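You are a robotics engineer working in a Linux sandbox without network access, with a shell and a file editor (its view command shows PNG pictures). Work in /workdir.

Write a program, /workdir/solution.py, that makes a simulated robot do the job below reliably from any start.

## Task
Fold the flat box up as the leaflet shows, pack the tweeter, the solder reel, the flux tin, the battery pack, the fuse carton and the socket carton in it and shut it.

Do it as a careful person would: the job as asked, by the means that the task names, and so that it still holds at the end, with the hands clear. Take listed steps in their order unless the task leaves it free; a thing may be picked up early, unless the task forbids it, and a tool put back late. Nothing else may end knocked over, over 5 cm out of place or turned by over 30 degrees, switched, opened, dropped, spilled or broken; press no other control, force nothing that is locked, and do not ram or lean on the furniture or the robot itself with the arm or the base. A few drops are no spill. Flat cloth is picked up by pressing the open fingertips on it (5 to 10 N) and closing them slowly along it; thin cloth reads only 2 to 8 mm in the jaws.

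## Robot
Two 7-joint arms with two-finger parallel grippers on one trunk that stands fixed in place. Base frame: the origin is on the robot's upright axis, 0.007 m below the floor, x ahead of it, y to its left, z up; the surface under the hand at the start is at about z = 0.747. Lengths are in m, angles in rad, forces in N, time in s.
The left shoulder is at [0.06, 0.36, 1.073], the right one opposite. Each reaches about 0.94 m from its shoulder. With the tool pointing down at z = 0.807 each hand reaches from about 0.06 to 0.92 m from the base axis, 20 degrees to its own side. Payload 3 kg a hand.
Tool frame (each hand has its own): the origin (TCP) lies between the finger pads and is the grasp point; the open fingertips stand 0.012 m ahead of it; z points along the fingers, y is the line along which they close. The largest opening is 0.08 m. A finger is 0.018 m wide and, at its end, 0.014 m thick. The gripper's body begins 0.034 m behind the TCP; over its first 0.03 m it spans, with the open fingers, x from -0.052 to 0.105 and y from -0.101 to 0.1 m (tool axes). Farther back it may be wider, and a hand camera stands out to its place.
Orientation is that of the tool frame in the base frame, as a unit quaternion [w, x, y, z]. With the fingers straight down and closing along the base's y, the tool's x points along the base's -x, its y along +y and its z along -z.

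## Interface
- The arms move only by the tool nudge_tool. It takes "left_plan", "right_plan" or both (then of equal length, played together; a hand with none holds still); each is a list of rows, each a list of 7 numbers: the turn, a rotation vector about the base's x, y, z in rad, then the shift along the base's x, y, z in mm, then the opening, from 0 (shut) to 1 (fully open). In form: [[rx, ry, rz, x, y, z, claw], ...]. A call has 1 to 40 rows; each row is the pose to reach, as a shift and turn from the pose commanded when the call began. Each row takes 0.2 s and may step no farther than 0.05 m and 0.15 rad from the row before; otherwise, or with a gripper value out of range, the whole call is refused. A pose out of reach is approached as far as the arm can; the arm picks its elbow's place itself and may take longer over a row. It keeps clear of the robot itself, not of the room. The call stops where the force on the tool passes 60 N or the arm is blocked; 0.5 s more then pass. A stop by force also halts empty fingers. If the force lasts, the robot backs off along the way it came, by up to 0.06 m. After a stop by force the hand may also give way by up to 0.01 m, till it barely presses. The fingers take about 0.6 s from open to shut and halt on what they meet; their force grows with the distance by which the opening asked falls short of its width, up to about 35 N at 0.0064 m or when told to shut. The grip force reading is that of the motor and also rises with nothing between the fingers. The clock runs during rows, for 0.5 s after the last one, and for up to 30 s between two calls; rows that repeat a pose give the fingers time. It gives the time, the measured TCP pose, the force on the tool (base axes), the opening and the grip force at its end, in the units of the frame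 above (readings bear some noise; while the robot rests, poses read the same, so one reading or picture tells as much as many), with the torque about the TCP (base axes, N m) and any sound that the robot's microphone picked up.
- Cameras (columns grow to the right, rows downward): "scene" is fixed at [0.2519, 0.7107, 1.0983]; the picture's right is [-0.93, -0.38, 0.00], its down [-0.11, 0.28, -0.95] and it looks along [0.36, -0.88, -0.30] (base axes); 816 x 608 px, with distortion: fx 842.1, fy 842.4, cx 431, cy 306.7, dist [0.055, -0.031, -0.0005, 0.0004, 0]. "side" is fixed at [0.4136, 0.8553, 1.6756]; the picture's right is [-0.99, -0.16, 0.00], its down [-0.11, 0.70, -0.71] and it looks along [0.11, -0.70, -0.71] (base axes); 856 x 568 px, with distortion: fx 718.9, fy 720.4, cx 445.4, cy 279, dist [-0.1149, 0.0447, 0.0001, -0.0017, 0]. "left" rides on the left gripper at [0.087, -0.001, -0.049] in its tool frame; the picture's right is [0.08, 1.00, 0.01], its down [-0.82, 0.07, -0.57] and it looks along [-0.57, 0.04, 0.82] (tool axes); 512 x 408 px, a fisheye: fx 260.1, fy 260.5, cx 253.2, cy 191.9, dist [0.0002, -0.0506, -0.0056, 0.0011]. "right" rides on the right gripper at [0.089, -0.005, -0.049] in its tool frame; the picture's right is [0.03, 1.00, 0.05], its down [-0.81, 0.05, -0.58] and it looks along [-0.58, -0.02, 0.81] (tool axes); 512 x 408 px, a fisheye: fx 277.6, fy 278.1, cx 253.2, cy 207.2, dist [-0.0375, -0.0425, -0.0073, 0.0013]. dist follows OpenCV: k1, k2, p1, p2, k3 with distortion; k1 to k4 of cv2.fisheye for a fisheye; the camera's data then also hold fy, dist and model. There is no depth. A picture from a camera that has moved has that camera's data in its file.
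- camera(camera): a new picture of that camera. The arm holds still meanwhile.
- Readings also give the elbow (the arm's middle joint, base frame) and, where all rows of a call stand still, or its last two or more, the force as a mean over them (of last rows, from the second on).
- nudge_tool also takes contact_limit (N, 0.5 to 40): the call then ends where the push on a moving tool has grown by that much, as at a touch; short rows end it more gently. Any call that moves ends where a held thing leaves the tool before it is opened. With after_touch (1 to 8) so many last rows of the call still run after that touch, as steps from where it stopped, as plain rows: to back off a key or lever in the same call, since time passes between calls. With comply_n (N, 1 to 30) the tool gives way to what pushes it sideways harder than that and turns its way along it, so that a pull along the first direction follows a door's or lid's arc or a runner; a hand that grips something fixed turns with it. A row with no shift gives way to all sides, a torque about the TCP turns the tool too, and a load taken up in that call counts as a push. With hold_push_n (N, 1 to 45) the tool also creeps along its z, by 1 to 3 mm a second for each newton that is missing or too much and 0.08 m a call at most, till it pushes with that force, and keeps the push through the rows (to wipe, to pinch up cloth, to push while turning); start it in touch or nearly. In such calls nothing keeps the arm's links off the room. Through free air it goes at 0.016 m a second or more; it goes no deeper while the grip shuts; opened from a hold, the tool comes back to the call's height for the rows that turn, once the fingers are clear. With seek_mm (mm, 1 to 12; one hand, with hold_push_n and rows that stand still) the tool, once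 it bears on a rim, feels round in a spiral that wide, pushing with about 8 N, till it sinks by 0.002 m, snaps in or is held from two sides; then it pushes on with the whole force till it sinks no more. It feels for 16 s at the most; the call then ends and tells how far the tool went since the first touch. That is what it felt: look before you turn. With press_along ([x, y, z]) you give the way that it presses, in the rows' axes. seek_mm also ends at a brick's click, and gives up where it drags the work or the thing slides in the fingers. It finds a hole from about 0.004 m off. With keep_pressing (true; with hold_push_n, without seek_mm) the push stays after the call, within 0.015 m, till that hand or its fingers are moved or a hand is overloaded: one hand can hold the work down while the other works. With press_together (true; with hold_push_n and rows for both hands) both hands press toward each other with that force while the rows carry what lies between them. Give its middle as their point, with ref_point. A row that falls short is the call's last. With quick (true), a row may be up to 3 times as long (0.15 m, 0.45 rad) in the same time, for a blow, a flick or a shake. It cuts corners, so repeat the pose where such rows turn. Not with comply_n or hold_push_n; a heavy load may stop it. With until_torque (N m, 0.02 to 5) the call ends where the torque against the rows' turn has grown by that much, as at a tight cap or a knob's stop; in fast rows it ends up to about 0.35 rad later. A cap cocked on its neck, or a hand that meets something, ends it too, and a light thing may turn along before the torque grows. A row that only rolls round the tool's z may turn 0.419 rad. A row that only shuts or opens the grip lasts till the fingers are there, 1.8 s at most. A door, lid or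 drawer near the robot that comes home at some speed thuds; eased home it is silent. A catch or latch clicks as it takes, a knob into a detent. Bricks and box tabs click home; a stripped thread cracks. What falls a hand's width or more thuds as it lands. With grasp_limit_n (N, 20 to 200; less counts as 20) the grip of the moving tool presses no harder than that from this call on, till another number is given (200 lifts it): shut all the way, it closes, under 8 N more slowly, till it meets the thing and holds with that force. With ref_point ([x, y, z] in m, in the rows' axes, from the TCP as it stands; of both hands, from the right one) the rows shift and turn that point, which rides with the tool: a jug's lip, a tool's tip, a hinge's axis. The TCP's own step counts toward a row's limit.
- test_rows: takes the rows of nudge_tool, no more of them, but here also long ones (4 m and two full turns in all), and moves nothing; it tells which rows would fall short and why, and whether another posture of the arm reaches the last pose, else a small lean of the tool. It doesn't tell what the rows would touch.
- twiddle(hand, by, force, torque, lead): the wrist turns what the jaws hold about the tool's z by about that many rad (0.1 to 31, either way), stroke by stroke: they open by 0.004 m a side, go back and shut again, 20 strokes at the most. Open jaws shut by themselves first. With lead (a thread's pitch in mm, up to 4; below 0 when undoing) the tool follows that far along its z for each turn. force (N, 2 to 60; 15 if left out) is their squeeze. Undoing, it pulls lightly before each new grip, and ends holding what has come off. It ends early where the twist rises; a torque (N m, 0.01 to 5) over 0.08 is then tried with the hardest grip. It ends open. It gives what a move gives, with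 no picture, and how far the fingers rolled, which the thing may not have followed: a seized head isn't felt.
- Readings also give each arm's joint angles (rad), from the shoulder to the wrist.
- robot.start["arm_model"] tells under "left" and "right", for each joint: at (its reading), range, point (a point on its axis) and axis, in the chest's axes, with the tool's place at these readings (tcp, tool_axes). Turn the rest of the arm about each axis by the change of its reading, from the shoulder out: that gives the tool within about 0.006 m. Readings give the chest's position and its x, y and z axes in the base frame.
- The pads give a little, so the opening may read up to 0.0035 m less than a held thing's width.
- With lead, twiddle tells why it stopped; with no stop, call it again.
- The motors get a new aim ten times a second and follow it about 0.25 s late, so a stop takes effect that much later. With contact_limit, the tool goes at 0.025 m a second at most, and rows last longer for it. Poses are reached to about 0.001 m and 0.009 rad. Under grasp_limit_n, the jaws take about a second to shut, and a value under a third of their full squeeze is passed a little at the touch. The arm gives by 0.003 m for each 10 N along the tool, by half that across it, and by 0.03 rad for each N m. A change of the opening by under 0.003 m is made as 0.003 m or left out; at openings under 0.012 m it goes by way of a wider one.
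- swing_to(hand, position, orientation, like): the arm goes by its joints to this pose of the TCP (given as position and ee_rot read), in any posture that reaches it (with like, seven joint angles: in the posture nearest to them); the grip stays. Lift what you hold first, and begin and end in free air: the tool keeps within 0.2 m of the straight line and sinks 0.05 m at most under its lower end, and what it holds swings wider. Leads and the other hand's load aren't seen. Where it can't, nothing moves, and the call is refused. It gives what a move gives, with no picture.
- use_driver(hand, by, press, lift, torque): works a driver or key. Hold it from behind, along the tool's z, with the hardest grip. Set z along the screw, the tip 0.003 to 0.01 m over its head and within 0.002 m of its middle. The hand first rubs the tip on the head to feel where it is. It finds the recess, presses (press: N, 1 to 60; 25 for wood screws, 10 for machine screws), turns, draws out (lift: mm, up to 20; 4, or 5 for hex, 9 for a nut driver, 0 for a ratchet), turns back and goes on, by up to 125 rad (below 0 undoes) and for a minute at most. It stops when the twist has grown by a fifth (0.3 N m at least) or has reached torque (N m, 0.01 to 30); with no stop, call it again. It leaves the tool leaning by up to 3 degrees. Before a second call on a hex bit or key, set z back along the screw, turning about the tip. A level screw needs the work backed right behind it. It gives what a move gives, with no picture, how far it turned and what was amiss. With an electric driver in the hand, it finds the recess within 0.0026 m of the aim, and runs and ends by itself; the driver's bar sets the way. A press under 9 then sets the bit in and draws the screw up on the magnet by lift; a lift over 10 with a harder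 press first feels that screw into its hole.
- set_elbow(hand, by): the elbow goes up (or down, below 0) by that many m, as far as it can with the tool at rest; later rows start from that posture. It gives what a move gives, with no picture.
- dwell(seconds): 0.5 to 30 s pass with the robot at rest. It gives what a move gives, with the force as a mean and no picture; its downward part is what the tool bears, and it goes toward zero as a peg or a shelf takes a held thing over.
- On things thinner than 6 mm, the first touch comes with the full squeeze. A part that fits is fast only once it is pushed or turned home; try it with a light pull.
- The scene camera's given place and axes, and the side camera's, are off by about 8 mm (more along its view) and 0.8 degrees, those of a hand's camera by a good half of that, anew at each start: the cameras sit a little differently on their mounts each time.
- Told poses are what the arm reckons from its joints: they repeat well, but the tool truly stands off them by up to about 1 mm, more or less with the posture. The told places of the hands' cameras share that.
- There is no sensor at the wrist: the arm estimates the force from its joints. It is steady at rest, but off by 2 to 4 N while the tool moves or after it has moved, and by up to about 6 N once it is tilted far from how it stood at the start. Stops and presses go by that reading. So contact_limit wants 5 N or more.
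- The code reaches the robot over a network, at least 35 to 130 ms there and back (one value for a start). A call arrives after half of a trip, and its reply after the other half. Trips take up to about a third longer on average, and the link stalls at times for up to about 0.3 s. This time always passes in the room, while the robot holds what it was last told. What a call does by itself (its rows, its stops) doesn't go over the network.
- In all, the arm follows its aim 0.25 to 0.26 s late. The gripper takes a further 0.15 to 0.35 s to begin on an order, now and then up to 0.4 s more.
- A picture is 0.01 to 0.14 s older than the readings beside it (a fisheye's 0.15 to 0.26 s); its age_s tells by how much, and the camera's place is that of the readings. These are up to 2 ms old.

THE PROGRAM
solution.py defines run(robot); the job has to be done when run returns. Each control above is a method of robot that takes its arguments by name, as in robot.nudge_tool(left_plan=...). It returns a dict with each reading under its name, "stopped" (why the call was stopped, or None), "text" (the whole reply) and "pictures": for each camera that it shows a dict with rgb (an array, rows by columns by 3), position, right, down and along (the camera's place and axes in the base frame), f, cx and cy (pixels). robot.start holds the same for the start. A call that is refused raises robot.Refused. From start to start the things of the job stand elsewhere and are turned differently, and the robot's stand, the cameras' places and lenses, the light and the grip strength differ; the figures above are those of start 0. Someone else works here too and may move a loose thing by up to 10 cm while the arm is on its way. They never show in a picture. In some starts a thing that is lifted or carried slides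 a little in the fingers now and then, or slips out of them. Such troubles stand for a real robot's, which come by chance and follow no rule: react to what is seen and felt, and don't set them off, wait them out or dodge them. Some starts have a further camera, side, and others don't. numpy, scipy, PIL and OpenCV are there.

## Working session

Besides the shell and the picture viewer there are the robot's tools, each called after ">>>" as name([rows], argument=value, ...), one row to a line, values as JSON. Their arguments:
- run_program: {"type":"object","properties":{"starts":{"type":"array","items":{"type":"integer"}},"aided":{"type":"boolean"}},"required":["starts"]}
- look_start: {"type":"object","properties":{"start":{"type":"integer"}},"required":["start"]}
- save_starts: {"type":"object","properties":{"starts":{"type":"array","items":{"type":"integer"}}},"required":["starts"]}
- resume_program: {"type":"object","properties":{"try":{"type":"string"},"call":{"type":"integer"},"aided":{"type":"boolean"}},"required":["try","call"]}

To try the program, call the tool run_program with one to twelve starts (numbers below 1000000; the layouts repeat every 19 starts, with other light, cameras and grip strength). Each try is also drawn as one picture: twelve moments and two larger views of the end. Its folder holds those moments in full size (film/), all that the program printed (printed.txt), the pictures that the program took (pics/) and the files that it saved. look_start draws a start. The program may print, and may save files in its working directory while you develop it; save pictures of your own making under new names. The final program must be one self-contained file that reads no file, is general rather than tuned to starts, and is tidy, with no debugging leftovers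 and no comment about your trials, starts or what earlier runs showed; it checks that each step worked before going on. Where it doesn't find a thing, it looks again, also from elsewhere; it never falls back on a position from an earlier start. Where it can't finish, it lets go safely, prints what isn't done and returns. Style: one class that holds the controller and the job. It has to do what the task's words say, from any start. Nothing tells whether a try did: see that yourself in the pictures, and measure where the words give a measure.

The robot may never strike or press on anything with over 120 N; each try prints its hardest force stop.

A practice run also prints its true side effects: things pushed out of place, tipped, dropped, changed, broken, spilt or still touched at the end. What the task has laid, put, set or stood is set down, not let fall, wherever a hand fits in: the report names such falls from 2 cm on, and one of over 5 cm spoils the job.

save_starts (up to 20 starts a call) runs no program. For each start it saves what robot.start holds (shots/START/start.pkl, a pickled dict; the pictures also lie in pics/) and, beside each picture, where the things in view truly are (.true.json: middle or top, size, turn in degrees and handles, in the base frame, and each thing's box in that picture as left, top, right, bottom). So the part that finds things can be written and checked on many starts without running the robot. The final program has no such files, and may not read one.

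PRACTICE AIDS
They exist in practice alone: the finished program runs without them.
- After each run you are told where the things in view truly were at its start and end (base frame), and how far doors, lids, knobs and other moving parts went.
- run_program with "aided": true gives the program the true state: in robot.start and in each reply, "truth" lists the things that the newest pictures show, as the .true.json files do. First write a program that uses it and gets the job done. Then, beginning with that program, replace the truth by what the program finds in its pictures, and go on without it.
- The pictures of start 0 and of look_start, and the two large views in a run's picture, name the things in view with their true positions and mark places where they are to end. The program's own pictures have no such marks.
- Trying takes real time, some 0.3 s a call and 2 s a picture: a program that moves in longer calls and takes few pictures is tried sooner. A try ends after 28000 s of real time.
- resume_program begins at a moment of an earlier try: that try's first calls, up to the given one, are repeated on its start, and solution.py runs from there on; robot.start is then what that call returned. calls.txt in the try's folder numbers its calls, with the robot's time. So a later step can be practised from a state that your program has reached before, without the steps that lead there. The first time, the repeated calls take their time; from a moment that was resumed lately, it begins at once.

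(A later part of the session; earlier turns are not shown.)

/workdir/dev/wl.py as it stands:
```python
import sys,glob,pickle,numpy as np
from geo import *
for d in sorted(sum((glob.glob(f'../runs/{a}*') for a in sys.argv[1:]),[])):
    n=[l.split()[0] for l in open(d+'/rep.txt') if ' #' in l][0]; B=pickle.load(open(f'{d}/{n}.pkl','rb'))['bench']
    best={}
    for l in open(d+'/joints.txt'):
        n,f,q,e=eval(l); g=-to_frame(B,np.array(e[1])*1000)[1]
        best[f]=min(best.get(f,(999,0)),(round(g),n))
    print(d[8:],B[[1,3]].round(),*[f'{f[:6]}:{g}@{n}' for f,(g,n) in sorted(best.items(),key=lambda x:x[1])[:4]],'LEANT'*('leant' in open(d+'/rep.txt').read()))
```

```bash
cd /workdir/dev; ./S 106 | cut -c1-220; python wl.py 106 | cut -c1-200
```

```text
== 106_start20
42 #0 1.00 | ! 71 lower (left: touch|119 #1 1.00 |150 #2 1.00 s+=43/43|181 #3 1.00 s-=52/52|200 #4 0.97 s+=82/80 s-=83/82|240 #5 0.00 fe+=80/82 s+=79/80|259 #6 0.00 fe-=79/82 s-=80/82| ! 289 fold_front (left: the held th

== 106_start24
39 #0 1.00 | ! 105 lower (right: touch|209 #1 1.00 |233 #2 1.00 s+=45/44|262 #3 1.00 s-=48/46|276 #4 1.00 s-=82/80 s+=82/80|290 #5 0.00 fe+=80/84|309 #6 0.00 fe-=79/80| ! 345 press_tabs heard: click, click|369 #7 0.00 in

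106_start20 [-494.  186.] slide_:153@108 look_f:156@10 close_:157@945 carry:158@87 
106_start24 [-520.  180.] close_:133@696 look_f:141@623 rise:143@200 tuck_e:153@201 
```

```bash
cd /workdir/dev; cat job.py
```

```text
from geo import *


# ---------------------------------------------------------------- poses of a hand
# A pose is (the place between the fingertips, the tool's axes, the opening).

TIP, WRIST = 12, 220  # from the fingertips to the TCP and to the wrist
FINGER = 13.5  # from a finger's pad to its back
NARROW, WIDE = 22, 80
SHOULDERS = {'left': np.array([60, 360, 0]), 'right': np.array([60, -360, 0])}
ELBOW_Y = {'left': 480, 'right': -340}

# sway and twist of a finger whose corners take turns to bite an edge and to raise it
WALK = [(0, 10), (10, 10), (10, 0), (10, -10), (-10, -10), (-10, 0), (-10, 10), (0, 10)]


def facing(heading, lean_x=0, lean_y=0):
    """Tool axes with the fingers down: where the camera's side heads, and how the hand leans toward x and y."""
    return turn(Y, lean_x) @ turn(X, -lean_y) @ turn(Z, heading) @ np.diag([1.0, -1, -1])


def pose_to_base(frame, pose):
    tip, tool, gap = pose
    axes = axes_of(frame)
    return to_base(frame, tip), axes @ tool * [1, np.linalg.det(axes), 1], gap


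def raised(pose, by):
    return pose[0] + by * Z, *pose[1:]


def opened(pose, gap):
    return *pose[:2], gap


def turn_between(a, b):
    return Rotation.from_matrix(b[1] @ a[1].T).as_rotvec()


def blend(a, b, share):
    return a[0] + (b[0] - a[0]) * share, turn(turn_between(a, b), np.degrees(share)) @ a[1], a[2] + (b[2] - a[2]) * share


def tcp_of(pose):
    return pose[0] - TIP * pose[1][:, 2]


def elbow_drift(a, b):
    """How far the right elbow may swing out while its hand goes from one pose to another."""
    x, y, z = b[0] - a[0] - WRIST * (b[1] - a[1])[:, 2]
    return np.linalg.norm([.2 * x, .65 * min(y, 0), .4 * z]) + 35 * np.linalg.norm(turn_between(a, b))


def pusher(heading, through=(0, 0, 0), finger=1, usual_sway=0):
    """Poses that set one finger's back against the box, by its distance out from a point and its height."""
    upright = facing(heading)
    along, inward = upright[:, 0], finger * upright[:, 1]

    def pose(out, z, gap=WIDE, lean=0, sway=usual_sway, twist=0):
        tool = turn(np.cross(along, inward), twist) @ turn(np.cross(Z, inward), lean) @ turn(np.cross(along, Z), sway) @ upright
        return through - out * inward + z * Z - finger * (FINGER + gap / 2) * tool[:, 1], tool, gap

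    return pose


def on_face(crease, radius, angle):
    """Distance out and height of a point on the outer face of a panel that is folded by this angle."""
    return crease + radius * cosd(angle) + CARD / 2 * sind(angle), radius * sind(angle) + CARD / 2 * (1 - cosd(angle))


def on_lid(back, lid, along, inside):
    """y and z of a point that rides on the lid."""
    slope = back + lid
    return (81.5 + 45 * cosd(back) + along * cosd(slope) - inside * sind(slope),
            CARD / 2 + 45 * sind(back) + along * sind(slope) + inside * cosd(slope))


def on_front_wall(tilt=0):
    """A grip on the front wall that tilts the box over its front edge."""
    return -83 * Y + turn(X, tilt) @ [0, 5, 22], turn(X, tilt) @ facing(0), 0


def pushing(y, z, lean, x=0):
    """The fingertips push along y at this place, while the hand leans away."""
    tool = facing(90 * np.sign(lean), 0, lean)
    return np.array([x, y, z]) + 9 * tool[:, 0], tool, WIDE


def at_lid_end(slope, length, depth):
    """A finger bears the lid's end at this slope. It must not drag downward, which would bend the lid and not the back wall."""
    lid, slant = np.interp(slope, (0, 60, 117), (0, 24, 35)), min(18, 90 - slope)
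    y, z = on_lid(slope - lid, lid, length, -CARD / 2)
    return pushing(y - 3 - depth * sind(slant), max(z - depth * cosd(slant), 10), 18, -100)


def at_near_wing(out, back, lid):
    """A finger's back holds the near wing in."""
    tool = turn(Z, -20) @ facing(-90, np.interp(back + lid, (100, 150), (25, 16)))
    return np.array([out, *on_lid(back, lid, 122, 20)]) - tool @ [9, FINGER + WIDE / 2, 0], tool, WIDE


def astride_far_wing(out, back, lid, along=122, slant=15):
    """One pad holds the far wing in, while the other fingertip bears on the lid."""
    rise = min(90, 180 - back - lid)
    across = np.array([cosd(slant), sind(slant) * sind(rise), sind(slant) * cosd(rise)])
    down = unit(across * across[2] - Z)
    tool = np.column_stack([np.cross(across, down), across, down])
    bearing = np.array([WIDE * cosd(slant) - out, *on_lid(back, lid, along, -CARD / 2)])
    return bearing + tool @ [9, -WIDE / 2, 0], tool, WIDE


def on_top(lid, along=55):
    """A fingertip holds the lid down at this bend."""
    return astride_far_wing(105, 90, lid, along, 0)


def room(obstacles, pose):
    """How far the hand stays from the obstacles, which are given by points on their tops."""
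    tip, tool, gap = pose
    near = obstacles[(np.linalg.norm((obstacles - tip)[:, :2], axis=1) < 180) & (obstacles[:, 2] > tip[2] - .5)]
    points = (np.concatenate([np.minimum(near, [np.inf, np.inf, tip[2] + up]) for up in (15, 55, 130)]) - tip) @ tool
    points[:, 1] = abs(points[:, 1])
    blocks = [((-9, gap / 2, -46), (9, gap / 2 + FINGER, 0)), ((-10, gap / 2, -46), (10, gap / 2 + 28, -28)),
              ((-32, 0, -300), (32, 101, -46)), ((-55, 0, -300), (114, 35, -46))]
    beyond = np.array([np.maximum(low - points, points - high) for low, high in blocks])
    return np.min(np.linalg.norm(beyond.clip(0), axis=2) + beyond.max(2).clip(None, 0), initial=99)


def arm_points(model, joints):
    """Three points that ride on the tool, and the elbow, for these joint angles."""
    points = np.array(model['tcp']) + np.eye(3) / 5
    for k in range(6, -1, -1):
        pivot = np.array(model['point'][k])
        points = (np.array([*points, *[pivot] * (k == 3)]) - pivot) @ turn(model['axis'][k], np.degrees(joints[k] - model['at'][k])).T + pivot
    return 1000 * points


def from_shoulder(hand, points):
    """How far these points lie from a shoulder, seen from above, and the heading back to it."""
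    x, y, _ = np.moveaxis(SHOULDERS[hand] - points[..., :3], -1, 0)
    return np.hypot(x, y), np.degrees(np.arctan2(y, x))


def rim_of(frame, size):
    """Points round the top of a part, which is a disc where its length and width agree."""
    ring = np.array([[cosd(a), sind(a), 2] for a in range(0, 360, 15)])
    if size[0] != size[1]:
        ring[:, :2] /= abs(ring[:, :2]).max(1, keepdims=True)
    return to_base(frame, ring * size / 2)


# half width, least y and greatest y of the room that box and fingers need on the bench, and the hands above it
MOVING_ZONES = [(145, -180, 322), (15, -234, 376)]
FOLDING_ZONES = MOVING_ZONES + [(200, -50, 50), (190, 170, 270), (47, 300, 380)], [(272, -70, 70), (260, 150, 290), (60, -330, 470)]
SHUTTING_ZONES = [(150, -90, 330)], [(200, -150, 420)]


def within(zones, frame, points, margin):
    x, y, _ = np.moveaxis(to_frame(frame, points), -1, 0)
    return np.any([np.hypot(np.maximum(abs(x) - half, 0), y - np.clip(y, low, high)) < margin
                   for half, low, high in zones], axis=0)


# the angles between which creases come to rest
UPRIGHT = dict.fromkeys(('side+', 'side-'), (68, 100))
LATCHED = dict.fromkeys(('front', 'top', 'inner', 'side+', 'side-', 'front ear+', 'front ear-'), (80, 100))
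SHUT = dict.fromkeys(('back', 'lid', 'flap', 'wing+', 'wing-'), (80, 100))

ATTEMPTS = 7
IN_REACH = np.array([600, 0, 740, 180.0])  # the middle of the region that is searched for the blank
TIGHT_BENCH = np.array([300, -500, 740, 180.0])  # till the bench is seen, the wall at its end is taken to be close
ROUGH_SIZE = np.array([56, 56, 23])  # holds any part, however it is turned
# where each part is to lie in the box, and the heading that keeps the fingers clear of the ears there
SLOTS = {'tweeter': (0, 42, 0), 'solder reel': (-50, 40, -35), 'flux tin': (50, 40, 35),
         'battery pack': (0, -22, 0), 'fuse carton': (59, -22, 0), 'socket carton': (-59, -22, 0)}


class Job:
    """Folds the box, packs it and shuts it. Lengths are in mm and angles in degrees.

    In the box's frame, y points to the lid and x to the robot. The fore hand is the one at the front wall,
    the aft hand the one at the lid. A step that goes wrong raises RuntimeError.
    """

    def __init__(self, robot):
        self.robot, self.reply, self.arms = robot, robot.start, robot.start['arm_model']
        self.aim = {hand: self.measured(hand) for hand in HANDS}
        self.clicks, self.lid_height, self.loose = 0, np.inf, tuple(PARTS)
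        self.made = self.hindered = False
        self.seats = {hand: np.zeros(6) for hand in HANDS}
        self.whites = {hand: np.ones(3) for hand in HANDS}
        self.fore, self.aft = HANDS
        self.box, self.bench = IN_REACH.copy(), TIGHT_BENCH
        self.station = self.wood = self.heights = None
        self.angles = dict.fromkeys(PANELS, 0.0)
        self.views, self.balked, self.parts, self.at_hand = [], [], {}, {}

    # ------------------------------------------------------------ controller

    def measured(self, hand):
        w, *xyz = self.reply[hand + '_ee_rot']
        tool = Rotation.from_quat([*xyz, w]).as_matrix()
        return 1000 * np.array(self.reply[hand + '_position']) + TIP * tool[:, 2], tool, 1000 * self.reply[hand + '_finger_gap']

    def move(self, ways, step=40, **options):
        """Takes the hands, in time with each other, through their poses in the base frame; step is a row's length."""
        rows, last, self.views = [], self.aim, []
        for k in range(max(map(len, ways.values()))):
            goal = {hand: way[min(k, len(way) - 1)] for hand, way in ways.items()}
            count = max(max(np.linalg.norm(goal[hand][0] - last[hand][0]) / step,
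                            np.linalg.norm(turn_between(last[hand], goal[hand])) / .145) for hand in ways)
            rows += [{hand: blend(last[hand], goal[hand], share) for hand in ways}
                     for share in np.linspace(0, 1, int(count - 1e-6) + 2)[1:]]
            last = goal
        while rows:
            count = self.safe_count(rows[:40])
            part, rows = rows[:count], rows[count:]
            plans = {hand + '_plan': [np.r_[turn_between(self.aim[hand], row[hand]), tcp_of(row[hand]) - tcp_of(self.aim[hand]),
                                            np.clip(row[hand][2] / WIDE, 0, 1)].tolist() for row in part] for hand in ways}
            self.reply = self.robot.nudge_tool(**plans, **options)
            self.aim.update(part[-1])
            self.clicks += sum(line.count('click') for line in self.reply['text'].splitlines() if line.startswith('heard'))
            if self.reply['stopped'] or 'out of reach' in self.reply['text']:
                self.aim = {hand: opened(self.measured(hand), self.aim[hand][2]) for hand in HANDS}
                raise RuntimeError(self.reply['stopped'] or 'out of reach')

    def work(self, ways, step=40, **options):
        """As move, with the poses in the box's frame."""
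        self.move({hand: [pose_to_base(self.box, pose) for pose in way] for hand, way in ways.items()}, step, **options)

    def off_wall(self, elbow):
        return -to_frame(self.bench, elbow)[1]

    def elbow_room(self):
        return self.off_wall(1000 * np.array(self.reply['right_elbow']))

    def safe_count(self, rows):
        """How many of these rows can be played before the right elbow, which drifts as its hand moves, may near the wall."""
        drifts = np.maximum.accumulate([elbow_drift(self.aim['right'], row.get('right', self.aim['right'])) for row in rows])
        if drifts[-1] > max(self.elbow_room() - 140, 5) and self.elbow_room() < 175:
            self.tuck_elbow('right', .05)
        return max(1, np.sum(drifts <= max(self.elbow_room() - 140, 5)))

    def lower(self, poses):
        """Lowers the hands to their poses, feeling for anything in the way."""
        self.move({hand: [raised(pose, 28)] for hand, pose in poses.items()}, 11)
        self.move({hand: [pose] for hand, pose in poses.items()}, 5, contact_limit=12)

    def hover(self, poses):
        """Brings the hands over their poses, clear of the work."""
        self.move({hand: [raised(pose, self.box[2] + 95 - pose[0][2])] for hand, pose in poses.items()})
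        for hand in poses:
            self.tuck_elbow(hand)

    def come_down(self, poses):
        """Brings the hands from above to these poses in the box's frame."""
        poses = {hand: pose_to_base(self.box, pose) for hand, pose in poses.items()}
        self.hover(poses)
        self.hindered = True
        self.lower(poses)
        self.hindered = False

    def rise(self):
        """Lets go and lifts both hands straight up, clear of the work."""
        self.move({hand: [raised(opened(pose, min(self.measured(hand)[2] + 10, WIDE)), by)
                          for by in (0, 0, 0, max(self.box[2] + 110 - pose[0][2], 0))]
                   for hand, pose in self.aim.items()}, 12, grasp_limit_n=200)

    def spread(self, hand):
        self.move({hand: [opened(self.aim[hand], WIDE)] * 6})

    def tuck_elbow(self, hand, tolerance=.3):
        """In free air, brings an elbow back to where it keeps off the other arm and the wall; in stages, lest the hand stray."""
        def misfit(angles):
            *points, elbow = arm_points(self.arms[hand], angles)
            return np.r_[(points - held).ravel(), (angles - plain)[:5:2],
                         (elbow[1] - ELBOW_Y[hand]) / 100, min(self.off_wall(elbow) - 200, 0) / 30]

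        joints = np.array(self.reply[hand + '_joint angles'])
        held, plain = arm_points(self.arms[hand], joints)[:3], np.array([.2, .4, .1, 2.2, 0, .6, joints[6]])
        goal = least_squares(misfit, plain, ftol=1e-3).x
        *xyz, w = Rotation.from_matrix(self.aim[hand][1]).as_quat().tolist()
        for like in np.linspace(joints, goal, int((abs(goal - joints).max() - tolerance) / .45 + 2))[1:]:
            self.reply = self.robot.swing_to(hand=hand, position=(tcp_of(self.aim[hand]) / 1000).tolist(),
                                             orientation=[w, *xyz], like=like.tolist())

    def wait(self, seconds):
        self.reply = self.robot.dwell(seconds=seconds)

    def achieve(self, task, step, *arguments):
        """Repeats a step, which looks before it acts, till it finds that nothing is left for it to do."""
        for _ in range(ATTEMPTS):
            try:
                if step(*arguments):
                    return
            except (RuntimeError, ValueError, self.robot.Refused) as setback:
                print(f'Setback in {task}: {setback}')
                self.back_off()
        raise TimeoutError(task)

    def back_off(self):
        with suppress(RuntimeError, self.robot.Refused):
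            self.rise()
        for hand in HANDS:
            with suppress(self.robot.Refused):
                self.tuck_elbow(hand)

    def look_from(self, poses):
        self.move({hand: [pose] * 3 for hand, pose in poses.items()})
        views = []
        for hand in poses:
            pose = self.measured(hand)
            picture = self.robot.camera(camera=hand)['pictures'][hand]
< truncated lines 314-661 >
...her(other, y, 48, 20)(52, CARD + 1, lean=2.5)
        ready = {each: [self.side_pusher(each, y, 70)(135 - gap / 2, 90, gap)] for each, gap in ((hand, NARROW), (other, WIDE))}
        self.work(ready)
        for each in HANDS:
            self.tuck_elbow(each)
        self.pin(other, hold, 28)
        self.raise_edge(hand, push, crease, length, tilt=-3)
        self.spread(hand)
        self.work({hand: [push(crease + 33, length - 14, NARROW)] * 3}, 8)
        self.work({hand: [push(crease + 35, 55, NARROW)] + ready[hand], other: [raised(hold, 55)] + ready[other]}, 20)

    def set_sides(self):
        """Bends both side walls far over, so that they spring back upright."""
        push = {hand: self.side_pusher(hand, 0) for hand in HANDS}
        self.come_down({hand: pose(139, 25, NARROW) for hand, pose in push.items()})
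        self.work({hand: [pose(120, 26, NARROW), pose(88, 26)] for hand, pose in push.items()}, 5)
        self.work({hand: [pose(*on_face(96.5, 36, angle), lean=-6) for angle in (135, 144, 153)] for hand, pose in push.items()}, 5)
        self.wait(4)
        self.work({hand: [pose(76, 52, lean=-6), pose(90, 95)] for hand, pose in push.items()}, 10)

    def pin_floor(self, force=20):
        self.pin(self.aft, (np.array([0, 60, CARD + 2]), facing(90, 0, 14), WIDE), force)

    def pin_front_wall(self, x):
        self.pin(self.fore, (np.array([x, -78, 50]), facing(-90, 0, -14), WIDE))

    def grip_front_wall(self):
        self.come_down({self.fore: opened(on_front_wall(), 30)})
        self.work({self.fore: [on_front_wall()] * 4}, grasp_limit_n=25)
        if not 5 < self.measured(self.fore)[2] < 14:
            raise RuntimeError('the front wall was missed')

    def fold_ear(self, name, top):
        """Swings an ear in with the shut fingers, far enough that it springs back square."""
        s, end, _ = np.sign(CREASES[name][0])
        hand = self.fore if end < 0 else self.aft
        hinge = np.array([s * (98.5 - 1.5 * end), end * 78.4, 24])

        def pose(angle, off=0):
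            along, behind = np.array([-s * sind(angle), end * cosd(angle), 0]), np.array([s * cosd(angle), end * sind(angle), 0])
            off += 4.5 + 11 * abs(cosd(angle)) + 6 * abs(sind(angle))
            return hinge + 42 * along + off * behind, facing(90 * end, 0, 10 * end), 0

        self.keep_station()
        if end < 0:
            self.pin_floor()
        else:
            self.pin_front_wall(-20 * s)
        self.come_down({hand: pose(0, 8)})
        self.work({hand: [pose(angle) for angle in np.linspace(0, top, 11)]}, 12)
        self.wait(4)
        self.work({hand: [pose(angle) for angle in np.linspace(top, 70, 5)] + [raised(pose(70), 60)]}, 20)
        self.rise()
        view, = self.look_from({hand: pose_to_base(self.box, ((60 * s, 100 * end, 135), facing(90 * end, 0, 10 * end), WIDE))})
        self.angles[name] = ear_angle(view, self.box, self.angles, name)
        return self.angles[name] > top / 2

    def lock_front(self):
        """The front wall is locked once both of its tabs have clicked, and it is felt to stand after it was let go."""
        if self.clicks > 1:
            self.angles, self.at_hand = {**self.angles, **dict.fromkeys(LATCHED, 89.0)}, {}
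            self.inspect()
            self.grip_front_wall()
            self.rise()
            return True
        self.inspect()
        if self.at_hand and not self.clicks:
            self.unfold_front()
        self.keep_station()
        self.fold_front()

    def unfold_front(self):
        """Lays a front wall that has sprung back flat again, for a fresh start."""
        self.pin_floor()
        way = [(np.array([0, y, z]), facing(0), WIDE) for y, z in ((-88, 42), (-155, 38), (-180, 25), (-195, 12), (-200, 1))]
        self.come_down({self.fore: way[0]})
        self.work({self.fore: way}, 5)
        self.wait(4)
        self.rise()
        self.angles.update(front=0.0, top=0.0, inner=0.0)
        self.clicks, self.at_hand = 0, {}

    def fold_front(self):
        """Raises the front wall and rolls the inner wall over the ears."""
        push = pusher(0, finger=-1)
        self.pin_floor(25)
        self.at_hand = LATCHED
        self.raise_edge(self.fore, push, 81.5, 95.5, 68)
        for out, z, lean in ((79, 86, 0), (63, 84, 0), (53, 75, 0), (52, 66, -4), (48, 57, -8), (46, 49, -10), (47, 40, -8)):
            self.work({self.fore: [push(out, z, lean=lean)] * 3}, 6)
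        self.work({self.aft: [((0, 60, 20), facing(90, 0, 14), WIDE), ((0, 200, 100), facing(90), WIDE)]}, 15)
        for out, z, lean in ((52, 34, -5), (50, 20, 0), (54, 9, 0), (58, 5, 0)):
            self.squeeze([push(out - FINGER, z, 84.5 - out, lean)])
        for _ in range(ATTEMPTS):
            self.press_tabs()
            if self.clicks > 1:
                break
        free = np.array([0, -78, 13]), facing(0, -15), WIDE
        self.squeeze([free] * 3 + [raised(free, 25)])
        self.rise()

    def press_tabs(self):
        """Squeezes the double wall shut, in several bites if its tabs drag, and presses them home with the palm.

        Firm jaws hold the tabs over their slots; jaws that only just touch let them slide all the way in.
        """
        def palm(z, gap):
            return (0, -78, z), facing(0, -15), gap

        low = (0, -78, 6.5), facing(0), 0
        for _ in range(12):
            self.squeeze([low] * 6)
            thickness = self.measured(self.fore)[2]
            self.squeeze([opened(low, thickness + 4)] * 3)
            if thickness < 10:
                break
        for gap in (0, thickness):
            self.squeeze([palm(10, thickness + 4)] * 3)
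            self.squeeze([palm(9, gap)] * 6, 20)
            for z in (3, -2, -5, -7, -9):
                if self.reply[self.fore + '_contact_force'][2] < 39:
                    self.squeeze([palm(z, gap)], 20)
        self.squeeze([palm(11, 13), opened(low, 13)])

    def squeeze(self, way, force=200):
        """Moves the fore hand slowly about the double wall, whose giving way reads as a lost grip."""
        for _ in range(3):
            try:
                return self.work({self.fore: way}, 4, grasp_limit_n=force)
            except RuntimeError as stop:
                if 'left the tool' not in str(stop):
                    raise

    def fold_back(self):
        """Raises the back wall. The box is tilted for a moment, for a finger to get under the flat lid's end."""
        arc = [at_lid_end(slope, 192.5, 31 - slope / 8) for slope in range(27, 118, 9)]
        self.grip_front_wall()
        self.come_down({self.aft: pushing(330, 57, 18, -100)})
        self.work({self.fore: [on_front_wall(tilt) for tilt in range(0, 15, 2)]})
        self.work({self.aft: [pushing(295, 57, 18, -100)]}, 10)
        self.work({self.fore: [on_front_wall(tilt) for tilt in range(14, -1, -2)] + [raised(on_front_wall(), -4)]})
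        self.work({self.aft: arc}, 12)
        self.work({self.aft: arc[:1:-1] + [raised(arc[2], 100)]}, 20)
        self.rise()

    def lay_out_lid(self):
        """Lays the lid on the bench again, for its wings and flap."""
        push = pusher(0, -45 * X)
        arc = [push(radius * cosd(angle) - 25.5, CARD + radius * sind(angle)) for angle, radius in (
            (80, 212), (65, 208), (50, 200), (35, 192), (20, 190), (8, 190), (2, 190))]
        self.work({self.aft: [push(10, 255)]})
        self.pin_front_wall(0)
        self.work({self.aft: arc}, 20)
        self.work({self.aft: [push(164.5, 1)]}, 4)
        self.wait(4)
        self.work({self.aft: arc[-2:2:-1]}, 20)
        self.rise()

    def fold_flap(self):
        """Bends the lid's flap far over, so that it springs back square."""
        push, hold = pusher(0, -35 * X), (np.array([-10, 150, CARD + 2]), facing(-90, 0, -12), WIDE)
        self.work({self.aft: [push(327, 120, NARROW)]})
        self.tuck_elbow(self.aft)
        self.pin(self.fore, hold)
        self.raise_edge(self.aft, push, 279.6, 39.4)
        self.spread(self.aft)
        arc = [push(*on_face(279.6, 31, angle)) for angle in (70, 90, 110, 125, 140, 150)]
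        self.work({self.aft: [push(292, 22), *arc]}, 4)
        self.work({self.fore: [raised(hold, 20), ((-10, 120, 90), *hold[1:]), ((0, -40, 90), *hold[1:])]}, 15)
        self.work({self.aft: [push(*on_face(279.6, 31, 164))]}, 3)
        self.wait(4)
        self.work({self.aft: arc[::-1] + [push(305, 80)]}, 8)

    # ------------------------------------------------------------ packing and shutting

    def stowed(self, name):
        """Whether a part was last seen on the box's floor, clear of the other parts and of the slots yet to be filled."""
        places = {part: to_frame(self.box, place[:3])[:2] for part, (place, _) in self.parts.items()}
        inside = {part: place for part, place in places.items() if (abs(place) < [85, 66]).all()}
        return name in inside and all(np.linalg.norm(inside[name] - inside.get(other, SLOTS[other][:2])) > (33 if other in inside else 43)
                                      for other in PARTS if other != name)

    def stow(self, name):
        hand = self.sight(name)
        if self.stowed(name):
            return True
        self.made = True
        if self.take(hand, name):
            x, y, heading = SLOTS[name]
            z = self.aim[hand][0][2] - self.box[2] + CARD
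            self.carry(hand, name, pose_to_base(self.box, ((x, y, z), facing(heading), 0)))
        else:
            self.set_aside(hand, name)

    def pack(self):
        """Packs the parts that are not seen in the box."""
        view, self.made = self.close_up(self.fore, to_base(self.box, 20 * X)), False
        missing = [name for name in PARTS if not (self.stowed(name) and self.refit(view, name, 55) and self.stowed(name))]
        for name in missing:
            self.inspect()
            self.achieve(f'packing the {name}', self.stow, name)
        self.loose = ()
        return not self.made

    def shut(self):
        """Lowers the lid, with its wings and then its flap tucked in, till it lies level and hides the parts' colours."""
        self.inspect()
        floor = to_base(self.box, lattice(np.arange(-80, 81, 4), np.arange(-30, 61, 4), [18])[:, :, 0])
        if np.mean(np.ptp(np.nan_to_num(colours(self.views[0], floor)), axis=2) > .15) > .01:
            self.keep_station()
            self.tuck_wings()
        elif self.angles['back'] + self.angles['lid'] > 172 and self.lid_height < 52:
            return True
        else:
            self.work({self.aft: [raised(on_top(64), 80)]})
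        self.tuck_flap()

    def tuck_wings(self):
        """Stands the lid up and swings it forward with both wings held in, till they lie between the side walls."""
        def both(*bends):
            return {self.fore: [at_near_wing(85, *bend) for bend in bends], self.aft: [astride_far_wing(85, *bend) for bend in bends]}

        arc = [at_lid_end(slope, 154.6, 17 - slope / 24) for slope in range(0, 118, 9)]
        self.grip_front_wall()
        self.come_down({self.aft: pushing(300, 10, 18, -100)})
        self.work({self.fore: [raised(on_front_wall(), -4)]})
        self.work({self.aft: arc}, 12)
        self.angles, self.at_hand = {**self.angles, 'back': 50, 'lid': 25}, SHUT
        self.wait(4)
        self.work({self.aft: arc[:4:-1]}, 20)
        self.work({self.aft: [at_lid_end(slope, 154.6, 30) for slope in range(45, 91, 9)] + [astride_far_wing(122, 68, 30)]}, 12)
        free = opened(on_front_wall(), 30)
        self.work({self.fore: [free] * 4 + [raised(free, 50), ((0, -150, 110), facing(-90), WIDE)]}, 20, grasp_limit_n=200)
        self.tuck_elbow(self.fore)
        self.work({self.fore: [((150, -100, 120), facing(-100, 15), WIDE), at_near_wing(128, 74, 34)],
                   self.aft: [astride_far_wing(122, 68, 30), astride_far_wing(122, 74, 34)]})
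        try:
            self.work(both((74, 34)), 4)
            self.work(both((92, 38), (92, 54), (90, 64)), 8)
        finally:
            apart = {self.fore: axes_of(self.box) @ [45, 0, 0], self.aft: axes_of(self.box) @ [-30, 0, 3]}
            self.move({hand: [(tip + apart[hand], tool, gap)] for hand, (tip, tool, gap) in self.aim.items()}, 8)

    def tuck_flap(self):
        """Guides the flap in behind the front wall, and presses the lid home."""
        self.work({self.aft: [raised(on_top(64), 8), on_top(64)]}, 10)
        self.move({self.fore: [raised(self.aim[self.fore], 50)]})
        self.work({self.fore: [pushing(-140, 135, -20)]})
        self.tuck_elbow(self.fore)
        self.work({self.fore: [pushing(-105, 82, -35), pushing(-64, 80, -35)]}, 8)
        self.work({self.fore: [pushing(-64, 61, -35)], self.aft: [on_top(75), on_top(81)]}, 4)
        self.work({self.fore: [pushing(-100, 65, -35), pushing(-215, 110, -1)]}, 20)
        self.work({self.aft: [on_top(90), on_top(84), on_top(86, 122), on_top(91, 122)]}, 5)
        self.wait(4)
        self.lid_height = self.measured(self.aft)[0][2] - self.box[2]
        self.rise()

    # ------------------------------------------------------------ the job

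    def steps(self):
        return [('finding the box', self.survey),
                ('moving the box within reach', self.slide_box),
                ('folding the near side', self.crease, {'side+': (33, 70)}, self.fold_side, 1, 0, 96.5, 45.5),
                ('folding the far side', self.crease, {'side-': (33, 70)}, self.fold_side, -1, 0, 96.5, 45.5),
                ('setting the sides upright', self.crease, UPRIGHT, self.set_sides),
                ('folding the near front ear', self.fold_ear, 'front ear+', 138),
                ('folding the far front ear', self.fold_ear, 'front ear-', 138),
                ('locking the front wall', self.lock_front),
                ('folding the near back ear', self.fold_ear, 'back ear+', 157),
                ('folding the far back ear', self.fold_ear, 'back ear-', 157),
                ('raising the back wall', self.crease, {'back': (25, 70), 'lid': (-10, 45)}, self.fold_back),
                ('laying out the lid', self.crease, {'back': (-10, 16), 'lid': (-6, 22)}, self.lay_out_lid),
                ('folding the near wing', self.crease, {'wing+': (40, 72)}, self.fold_side, 1, 220, 92, 38),
                ('folding the far wing', self.crease, {'wing-': (40, 72)}, self.fold_side, -1, 220, 92, 38),
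                ('folding the flap', self.crease, {'flap': (62, 125)}, self.fold_flap),
                ('packing the parts', self.pack),
                ('moving the box back', self.move_back),
                ('shutting the lid', self.shut)]

    def run(self):
        steps = self.steps()
        for k, step in enumerate(steps):
            try:
                self.achieve(*step)
            except TimeoutError as failure:
                self.back_off()
                return print(f'Gave up {failure}. Not done:', ', '.join(task for task, *_ in steps[k:]))
        print('The box is folded, packed and shut.')
```

```bash
cd /workdir/dev; sed -n 312,662p job.py
```

```text
            pose = self.measured(hand)
            picture = self.robot.camera(camera=hand)['pictures'][hand]
            views.append({**make_view(picture, tcp_of(pose), *pose[1:], self.seats[hand]), 'white': self.whites[hand]})
        for hand in poses:
            self.tuck_elbow(hand)
        return views

    # ------------------------------------------------------------ finding things

    def look_around(self):
        views = []
        for x, ys, z, heading, tilt in ((450, (400, -300), 1070, 0, 15), (600, (270, -270), 1050, 25, 20), (520, (170, -170), 1020, -65, 5)):
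            views += self.look_from({hand: (np.array([x, y, z]), turn(Z, np.sign(y) * heading) @ facing(180, tilt), WIDE)
                                     for hand, y in zip(HANDS, ys)})
        return views

    def gauge_height(self):
        """Feels for the blank's top with both hands."""
        heights = []
        poses = {self.fore: (np.array([0, -115, 14]), facing(0), 0), self.aft: (np.array([-60, 200, 14]), facing(0), 0)}
        self.come_down(poses)
        for depth in range(3, 34, 3):
            self.work({hand: [raised(pose, -depth)] for hand, pose in poses.items()})
            for hand in list(poses):
                if self.measured(hand)[0][2] > self.aim[hand][0][2] + 2.5:
                    heights.append(self.measured(hand)[0][2] - CARD)
                    del poses[hand]
            if not poses:
                self.box[2] = np.mean(heights)
                return self.rise()
        raise RuntimeError('the blank was not felt')

    def survey(self):
        """Finds the blank, which also serves to calibrate the cameras, and charts the bench."""
        views = self.look_around()
        self.box = find_box(views[2:], IN_REACH, self.angles, (220, 300), np.arange(-90, 270, 6))
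        self.box = fit_box(views, self.box, self.angles, calibrate=True)[0]
        if agreement(views, self.box, self.angles) < .75:
            raise RuntimeError('the flat box was not found')
        self.fore, self.aft = HANDS if cosd(self.box[3]) < 0 else HANDS[::-1]
        self.gauge_height()
        self.box = fit_box(views, self.box, self.angles, calibrate=True, level=False, reaches=(6, 4, 3))[0]
        card = to_base(self.box, lattice(np.linspace(-80, 80, 9), np.linspace(-160, 260, 20), [CARD])[:, :, 0])
        for k, hand in enumerate(HANDS):
            self.whites[hand][:] = np.nanmedian([sample(view['rgb'], project(view, card)) for view in views[k::2]], axis=(0, 1, 2))
        self.wood, self.bench, self.heights = chart_bench(views, self.box)
        self.spot_parts(views)
        for place, _ in self.parts.values():
            self.heights[(np.linalg.norm((CELLS - place[:3])[..., :2], axis=2) < 48) & (self.heights < TALL)] = 0
        self.views, self.station = views, self.work_place()
        return True

    def spot_parts(self, views, ruled_out=()):
        """Notes the rough places of the parts that were unknown or have been moved."""
        free = (morph(self.heights >= TALL, cv2.MORPH_DILATE, 9) == 0) & (to_frame(self.bench, CELLS)[..., 0] < -10)
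        free &= (CELLS[..., 0] < 960) & (abs(CELLS[..., 1]) < 620)
        for place in ruled_out:
            free &= np.linalg.norm((CELLS - place[:3])[..., :2], axis=2) > 30
        for name, place in find_parts(views, self.wood, free, self.box[2]).items():
            if name not in self.parts or np.linalg.norm(self.parts[name][0][:3] - place) > 25:
                self.parts[name] = np.r_[place, 180], ROUGH_SIZE

    def inspect(self):
        """Looks at the box from both ends, for its place and for how far the fold at hand has got."""
        self.views = views = self.views or self.look_from(
            {self.fore: pose_to_base(self.box, ((min(20, self.box[0] - 495), -140, 220), facing(-60), WIDE)),
             self.aft: pose_to_base(self.box, ((-45, 240, 240), facing(95), WIDE))})
        shapes = [{**self.angles, **{name: (1 - share) * self.angles[name] + share * np.mean(span) for name, span in self.at_hand.items()}}
                  for share in ((0, .5, .8, 1) if self.at_hand else (0,))]
        loose = list({*self.at_hand, *['lid'] * bool(self.angles['lid'])})
        for search in (False, True):
            frames = [find_box(views, self.box, shape, (128, 128), np.arange(-48, 49, 6)) if search else self.box for shape in shapes]
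            for _ in range(2):
                frame, angles = max((fit_box(views, *guess, loose) for guess in zip(frames, shapes)), key=lambda fit: support(views, *fit).sum())
                frames = [frame] * len(shapes)
            if agreement(views, frame, angles) > (.5 if search else .75):
                self.box, self.angles = frame, angles
                return
        raise RuntimeError('the box was not found')

    def close_up(self, hand, place):
        """Looks down on this place from close by, with the other hand out of the way."""
        reach, home = from_shoulder(hand, place)
        tip = to_frame(self.bench, SHOULDERS[hand] - turn(Z, home)[:, 0] * np.clip(reach + 20, 300, 760))
        tip = to_base(self.bench, [tip[0], min(tip[1], -135), 130])
        other = HANDS[hand == 'left']
        self.move({other: [(SHOULDERS[other] * .95 + [380, 0, self.box[2] + 250], facing(180), WIDE)],
                   hand: [(np.r_[self.aim[hand][0][:2], tip[2]], facing(180), WIDE)]})
        return self.look_from({hand: (tip, facing(home), WIDE)})[0]

    def refit(self, view, name, span):
        """Updates a part's frame and size, if it shows in this picture within the span of where it was."""
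        others = [place for other, (place, _) in self.parts.items() if other != name]
        found = fit_part(view, name, self.parts[name][0], self.wood, others, span)
        if found:
            self.parts[name] = found
        return bool(found)

    def sight(self, name):
        """Finds a part exactly, and its neighbours: where it was, else in the box, else anywhere. Returns the hand that is over it."""
        ruled_out = []
        for _ in range(7):
            if name not in self.parts and len(ruled_out) == 1:
                self.parts[name] = self.box, ROUGH_SIZE
            if name not in self.parts:
                self.spot_parts(self.look_around(), ruled_out)
            if name in self.parts:
                place = self.parts[name][0]
                hand = HANDS[int(place[1] < 0)]
                view = self.close_up(hand, place)
                if not self.refit(view, name, 135):
                    ruled_out.append(self.parts.pop(name)[0])
                elif np.linalg.norm(self.parts[name][0][:2] - place[:2]) < 25:
                    for other, (at, _) in self.parts.items():
                        if other != name and np.linalg.norm(at[:2] - place[:2]) < 110:
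                            self.refit(view, other, 55)
                    return hand
        raise RuntimeError(f'the {name} was not found')

    def take(self, hand, name):
        """Grips a part where there is most room. Returns whether that grip is fit for packing."""
        place, size = self.parts[name]
        breadth = np.median(size)  # a part on its side is hard to tell from one that lies flat
        reach, home = from_shoulder(hand, place)
        stretch = np.interp(reach, (255, 300, 790, 865), (-14, 0, 0, 16))
        tip, obstacles, grips = place[:3] + 6 * Z, self.obstacles(name), []
        for by, slack in product(range(0, 360, 10 if size[0] == size[1] else 90), (22, 12)):
            swivel, width = abs((place[3] + by - home + 180) % 360 - 180), size[0] if by % 180 else breadth
            for lean in [min(stretch / cosd(swivel), 18)] * bool(swivel < 50) if stretch else (0, -15, 15) * bool(swivel < 110):
                grip, fit = (tip, turn(Z, place[3] + by) @ facing(0, lean), width + slack), not lean and width <= breadth
                balked = sum(np.linalg.norm(tip - other[0]) < 15 and np.linalg.norm(turn_between(grip, other) * [3, 3, 1]) < .6
                             for other in self.balked)
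                merit = min(room(obstacles, grip), 12) + slack / 5 - swivel / 50 - abs(lean) / 9 + 7 * fit - 15 * balked
                grips.append((merit, width, grip, fit))
        _, width, grip, fit = max(grips, key=lambda entry: entry[0])
        self.balked.append(grip)
        self.hover({hand: grip})
        self.lower({hand: grip})
        self.balked.pop()
        if 'carton' in name:
            self.close_gently(hand, width)
        else:
            self.move({hand: [opened(grip, 0)] * 3}, grasp_limit_n=20)
        if not min(size) - 8 < self.measured(hand)[2] < width + 6:
            raise RuntimeError(f'the {name} was missed')
        return fit

    def close_gently(self, hand, width):
        """Closes the jaws to less than a millimetre under a carton's true width; beyond that they would crush it.

        They only move by whole millimetres, so each try starts from an opening whose fraction quick orders have changed.
        """
        pose, widest = self.aim[hand], width + 3.5
        for _ in range(150):
            with suppress(RuntimeError):
                self.move({hand: [opened(raised(pose, 1.5), widest + 11), opened(pose, widest + 4)] * 10}, grasp_limit_n=200)
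            self.wait(.7)
            gap = self.measured(hand)[2]
            gap -= np.floor(gap - widest + .75)
            self.move({hand: [opened(pose, gap)] * 3 + [opened(raised(pose, 3), gap)] * 2})
            force = self.reply[hand + '_gripper_force']
            if force > .75:
                return
            widest = min(widest, gap + force / 2)
            if widest < 15:
                break
        raise RuntimeError('the carton was missed')

    def carry(self, hand, name, goal):
        """Takes the held part just over what lies between and sets it down, or back where it was if the goal is taken."""
        obstacles = self.obstacles(name)
        obstacles[obstacles[:, 2] >= self.box[2] + TALL, 2] = self.box[2] + 70
        for end in (opened(goal, self.aim[hand][2]), self.aim[hand]):
            way = [blend(self.aim[hand], end, share) for share in np.linspace(0, 1, int(np.linalg.norm(end[0] - self.aim[hand][0]) / 25) + 2)]
            apart = np.linalg.norm(obstacles[:, :2] - [[tip[:2]] for tip, _, _ in way], axis=2)
            levels = np.max(obstacles[:, 2] - .5 * np.maximum(apart - 55, 0), axis=1, initial=self.box[2] + 12) + 23
            way = [raised(pose, level - pose[0][2]) for pose, level in zip(way, levels)]
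            try:
                self.move({hand: way[:1]}, 15)
                self.move({hand: way[1:]})
                self.lower({hand: end})
                break
            except RuntimeError as stop:
                print(f'Carrying the {name}: {stop}')
                if 'left the tool' in str(stop) or np.linalg.norm(self.aim[hand][0] - end[0]) < 10:
                    break
                self.balked.append(end)
        self.parts[name] = np.r_[self.aim[hand][0][:2], self.box[2], 180], ROUGH_SIZE
        free = opened(self.aim[hand], self.measured(hand)[2] + 12)
        self.move({hand: [free] * 3 + [raised(free, 25)]}, 7, grasp_limit_n=200)
        self.move({hand: [raised(free, 90)]}, 20)

    def clear_away(self, name):
        def harmless():
            return name in self.parts and not self.in_the_way(self.parts[name][0][:3], 34)

        if not harmless():
            hand = self.sight(name)
            if not harmless():
                self.take(hand, name)
                self.set_aside(hand, name)
                self.sight(name)
        return harmless()

    def obstacles(self, but):
        """Points on top of all that stands on the bench, but for one part."""
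        return np.concatenate([(CELLS + np.multiply.outer(self.box[2] + self.heights, Z))[self.heights > 0],
                               to_base(self.box, folded(self.angles)[0] + CARD / 2 * Z),
                               *[rim_of(*part) for name, part in self.parts.items() if name != but]])

    # ------------------------------------------------------------ making room

    def clutter(self, frame, low, high):
        return within(low, frame, CELLS[self.heights > 0], 10).sum() + 5 * within(high, frame, CELLS[self.heights >= TALL], 1).sum()

    def work_place(self):
        """The frame in which both arms reach all round the blank: square to the bench, near its front edge.

        The depths on offer keep the near panels' edges well off the bench's edge, on which a fingertip would catch.
        """
        def frame(depth, y):
            edge = self.bench[0] - (y - self.bench[1]) * sind(self.bench[3]) / cosd(self.bench[3])
            return np.array([edge + depth, y, self.box[2], self.box[3] + (self.bench[3] - self.box[3] + 90) % 180 - 90])

        def cost(place):
            reach = from_shoulder('right', to_base(place, [[-175, 0, 0], [-165, 214, 0]]))[0].max()
            return (abs(place[0] - 520) + abs(place[1] - (30 if self.fore == 'left' else -80)) + 4 * max(reach - 772, 0)
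                    + self.clutter(place, *FOLDING_ZONES))

        return min((frame(depth, y) for depth in (190, 175, 160, 112, 100, 88) for y in range(-150, 111, 10)), key=cost)

    def in_the_way(self, points, margin):
        zones = MOVING_ZONES if self.off_station() else FOLDING_ZONES[0]
        swept = [within(zones, frame, points, margin) for frame in np.linspace(self.box, self.station, 12)]
        return within(FOLDING_ZONES[0], self.station, points, margin) | np.any(swept, axis=0)

    def off_station(self):
        return (abs(self.box - self.station) > [25, 40, 9, 9]).any()

    def make_room(self):
        """Moves the loose parts out of the way. If a hand has met something, it first looks whether they have been moved."""
        self.inspect()
        if self.hindered and self.loose:
            self.spot_parts(self.look_around())
            self.hindered = False
        for name in self.loose:
            self.achieve(f'moving the {name} aside', self.clear_away, name)

    def set_aside(self, hand, name):
        """Sets the held part down on the nearest bare wood that is out of the way and leaves room to grip it."""
        taken = np.zeros(self.heights.shape, bool)
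        cells = np.int32(np.round((self.obstacles(name) - CELLS[0, 0])[:, :2] / CELL))
        taken[tuple(np.clip(cells, 0, np.array(taken.shape) - 1).T)] = True
        reach, home = from_shoulder(hand, CELLS)
        spare = np.min([CELL * ndimage.distance_transform_edt(~taken) - 62,
                        CELL * ndimage.distance_transform_edt(self.heights < TALL) - 130,
                        -to_frame(self.bench, CELLS)[..., 0] - 55, 760 - reach, reach - 330], axis=0)
        tip, tool, _ = self.aim[hand]
        cost = np.linalg.norm((CELLS - tip)[..., :2], axis=2) - 30 * np.minimum(spare, 0) + 1e4 * self.in_the_way(CELLS, 44)
        cost += sum(500 * (np.linalg.norm((CELLS - other[0])[..., :2], axis=2) < 60) for other in self.balked)
        best = np.unravel_index(cost.argmin(), cost.shape)
        pitch = np.degrees(np.arcsin(tool[2, 0]))
        self.carry(hand, name, (CELLS[best] + tip[2] * Z, turn(Z, home[best]) @ facing(0, -pitch), 0))

    def slide_box(self):
        """Slides the box to its station: by the front wall once that stands, before that between a finger at each end."""
        def beside(off, z):
            return {hand: pusher(0, finger=np.sign(y))(abs(y) + off, z, NARROW, 4, sways[hand]) for hand, y in ends.items()}

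        self.make_room()
        self.inspect()
        if (abs(self.box - self.station) < [8, 15, 9, 3]).all():
            return True
        if self.clicks:
            hold = {self.fore: on_front_wall()}
            self.grip_front_wall()
        else:
            ends = {self.fore: -177, self.aft: 319}
            sways = {hand: np.interp(from_shoulder(hand, to_base(self.box, y * Y))[0], (280, 400, 700), (16, 0, -10)) for hand, y in ends.items()}
            hold = beside(-2.5, 1)
            self.come_down(beside(8, 5))
            self.work({hand: [beside(8, 1)[hand], hold[hand]] for hand in HANDS}, 4)
        frames = np.linspace(self.box, self.station, 21)
        self.move({hand: [pose_to_base(frame, pose) for frame in frames] for hand, pose in hold.items()}, 10)
        self.box = frames[-1]
        if self.aft in hold:
            self.work({hand: [beside(13, 2)[hand]] for hand in HANDS})
        self.rise()

    def move_back(self):
        """Moves the packed box to where a hand has room to lean toward the robot."""
        self.station = min((self.station + [by, 0, 0, 0] for by in (0, *range(20, 130, 10))),
                           key=lambda place: abs(place[0] - 560) + self.clutter(place, *SHUTTING_ZONES))
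        return self.slide_box()

    # ------------------------------------------------------------ folding

    def pin(self, hand, pose, force=20):
        """Holds the box down, with fingertips that touch it in this pose."""
        self.come_down({hand: raised(pose, 5)})
        unloaded = self.reply[hand + '_contact_force'][2]
        self.work({hand: [raised(pose, -9)]}, 4)
        missing = force + unloaded - self.reply[hand + '_contact_force'][2]
        if missing > 3:
            self.work({hand: [raised(pose, -9 - min(missing / 1.7, 8))]}, 4)

    def crease(self, spans, fold, *arguments):
        """Makes a fold, till its creases are seen to rest within these spans."""
        self.inspect()
        made, self.made = self.made, False
        if made and all(low < self.angles[name] < high for name, (low, high) in spans.items()):
            self.at_hand = {}
            return True
        self.keep_station()
        self.at_hand = spans
        fold(*arguments)
        self.made = True

    def keep_station(self):
        self.make_room()
        self.inspect()
        if self.off_station():
            self.achieve('moving the box within reach', self.slide_box)

    def raise_edge(self, hand, pose, crease, length, top=48, tilt=3):
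        """Walks a flat panel's edge up the back of a finger, and swings the panel up by it.

        Short panels need a firm push, which is gauged by how far the arm flexes.
        """
        edge, flex = crease + length, np.clip(280 / length, 3, 5.5)
        bite = 2 * flex
        self.come_down({hand: pose(edge + 8, 4, NARROW)})
        self.work({hand: [pose(edge + 8, -1, NARROW, 4, 0), pose(edge - 6, -1, NARROW, 4, 0), pose(edge - 6, 2, NARROW, 0, 0)]}, 4)
        for _ in range(3 if length < 50 else 2):
            self.work({hand: [pose(edge - bite + abs(twist) / 10, 2, NARROW, sway=sway + tilt, twist=twist) for sway, twist in WALK]})
            bite += np.clip(2 * (flex - np.linalg.norm((self.measured(hand)[0] - self.aim[hand][0])[:2])), 0, flex / 2)
        arc = [pose(crease + length * cosd(angle) - np.interp(angle, (20, 48), (bite, 7.5)),
                    max(2, length * sind(angle) - 6 - length / 45), NARROW, sway=0)
               for angle in (0, 14, *range(20, top, 10), top)]
        self.work({hand: arc}, max(3, length / 14))

    def side_pusher(self, hand, y, stagger=0, swivel=0):
        """The left hand takes the near side and the right hand the far one; they lean apart, for their wrists to pass."""
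        mirror, s = (1 if each == 'left' else -1 for each in (self.fore, hand))
        return pusher(mirror * (swivel - 90 * s), (y - mirror * s * stagger) * Y, mirror, -13)

    def fold_side(self, s, y, crease, length):
        """Folds up a side wall or a wing with one hand, while the other holds the blank down across from it."""
        hand, other = HANDS[::s]
        push, hold = self.side_pusher(hand, y, 28), self.side_pusher(other, y, 48, 20)(52, CARD + 1, lean=2.5)
        ready = {each: [self.side_pusher(each, y, 70)(135 - gap / 2, 90, gap)] for each, gap in ((hand, NARROW), (other, WIDE))}
```

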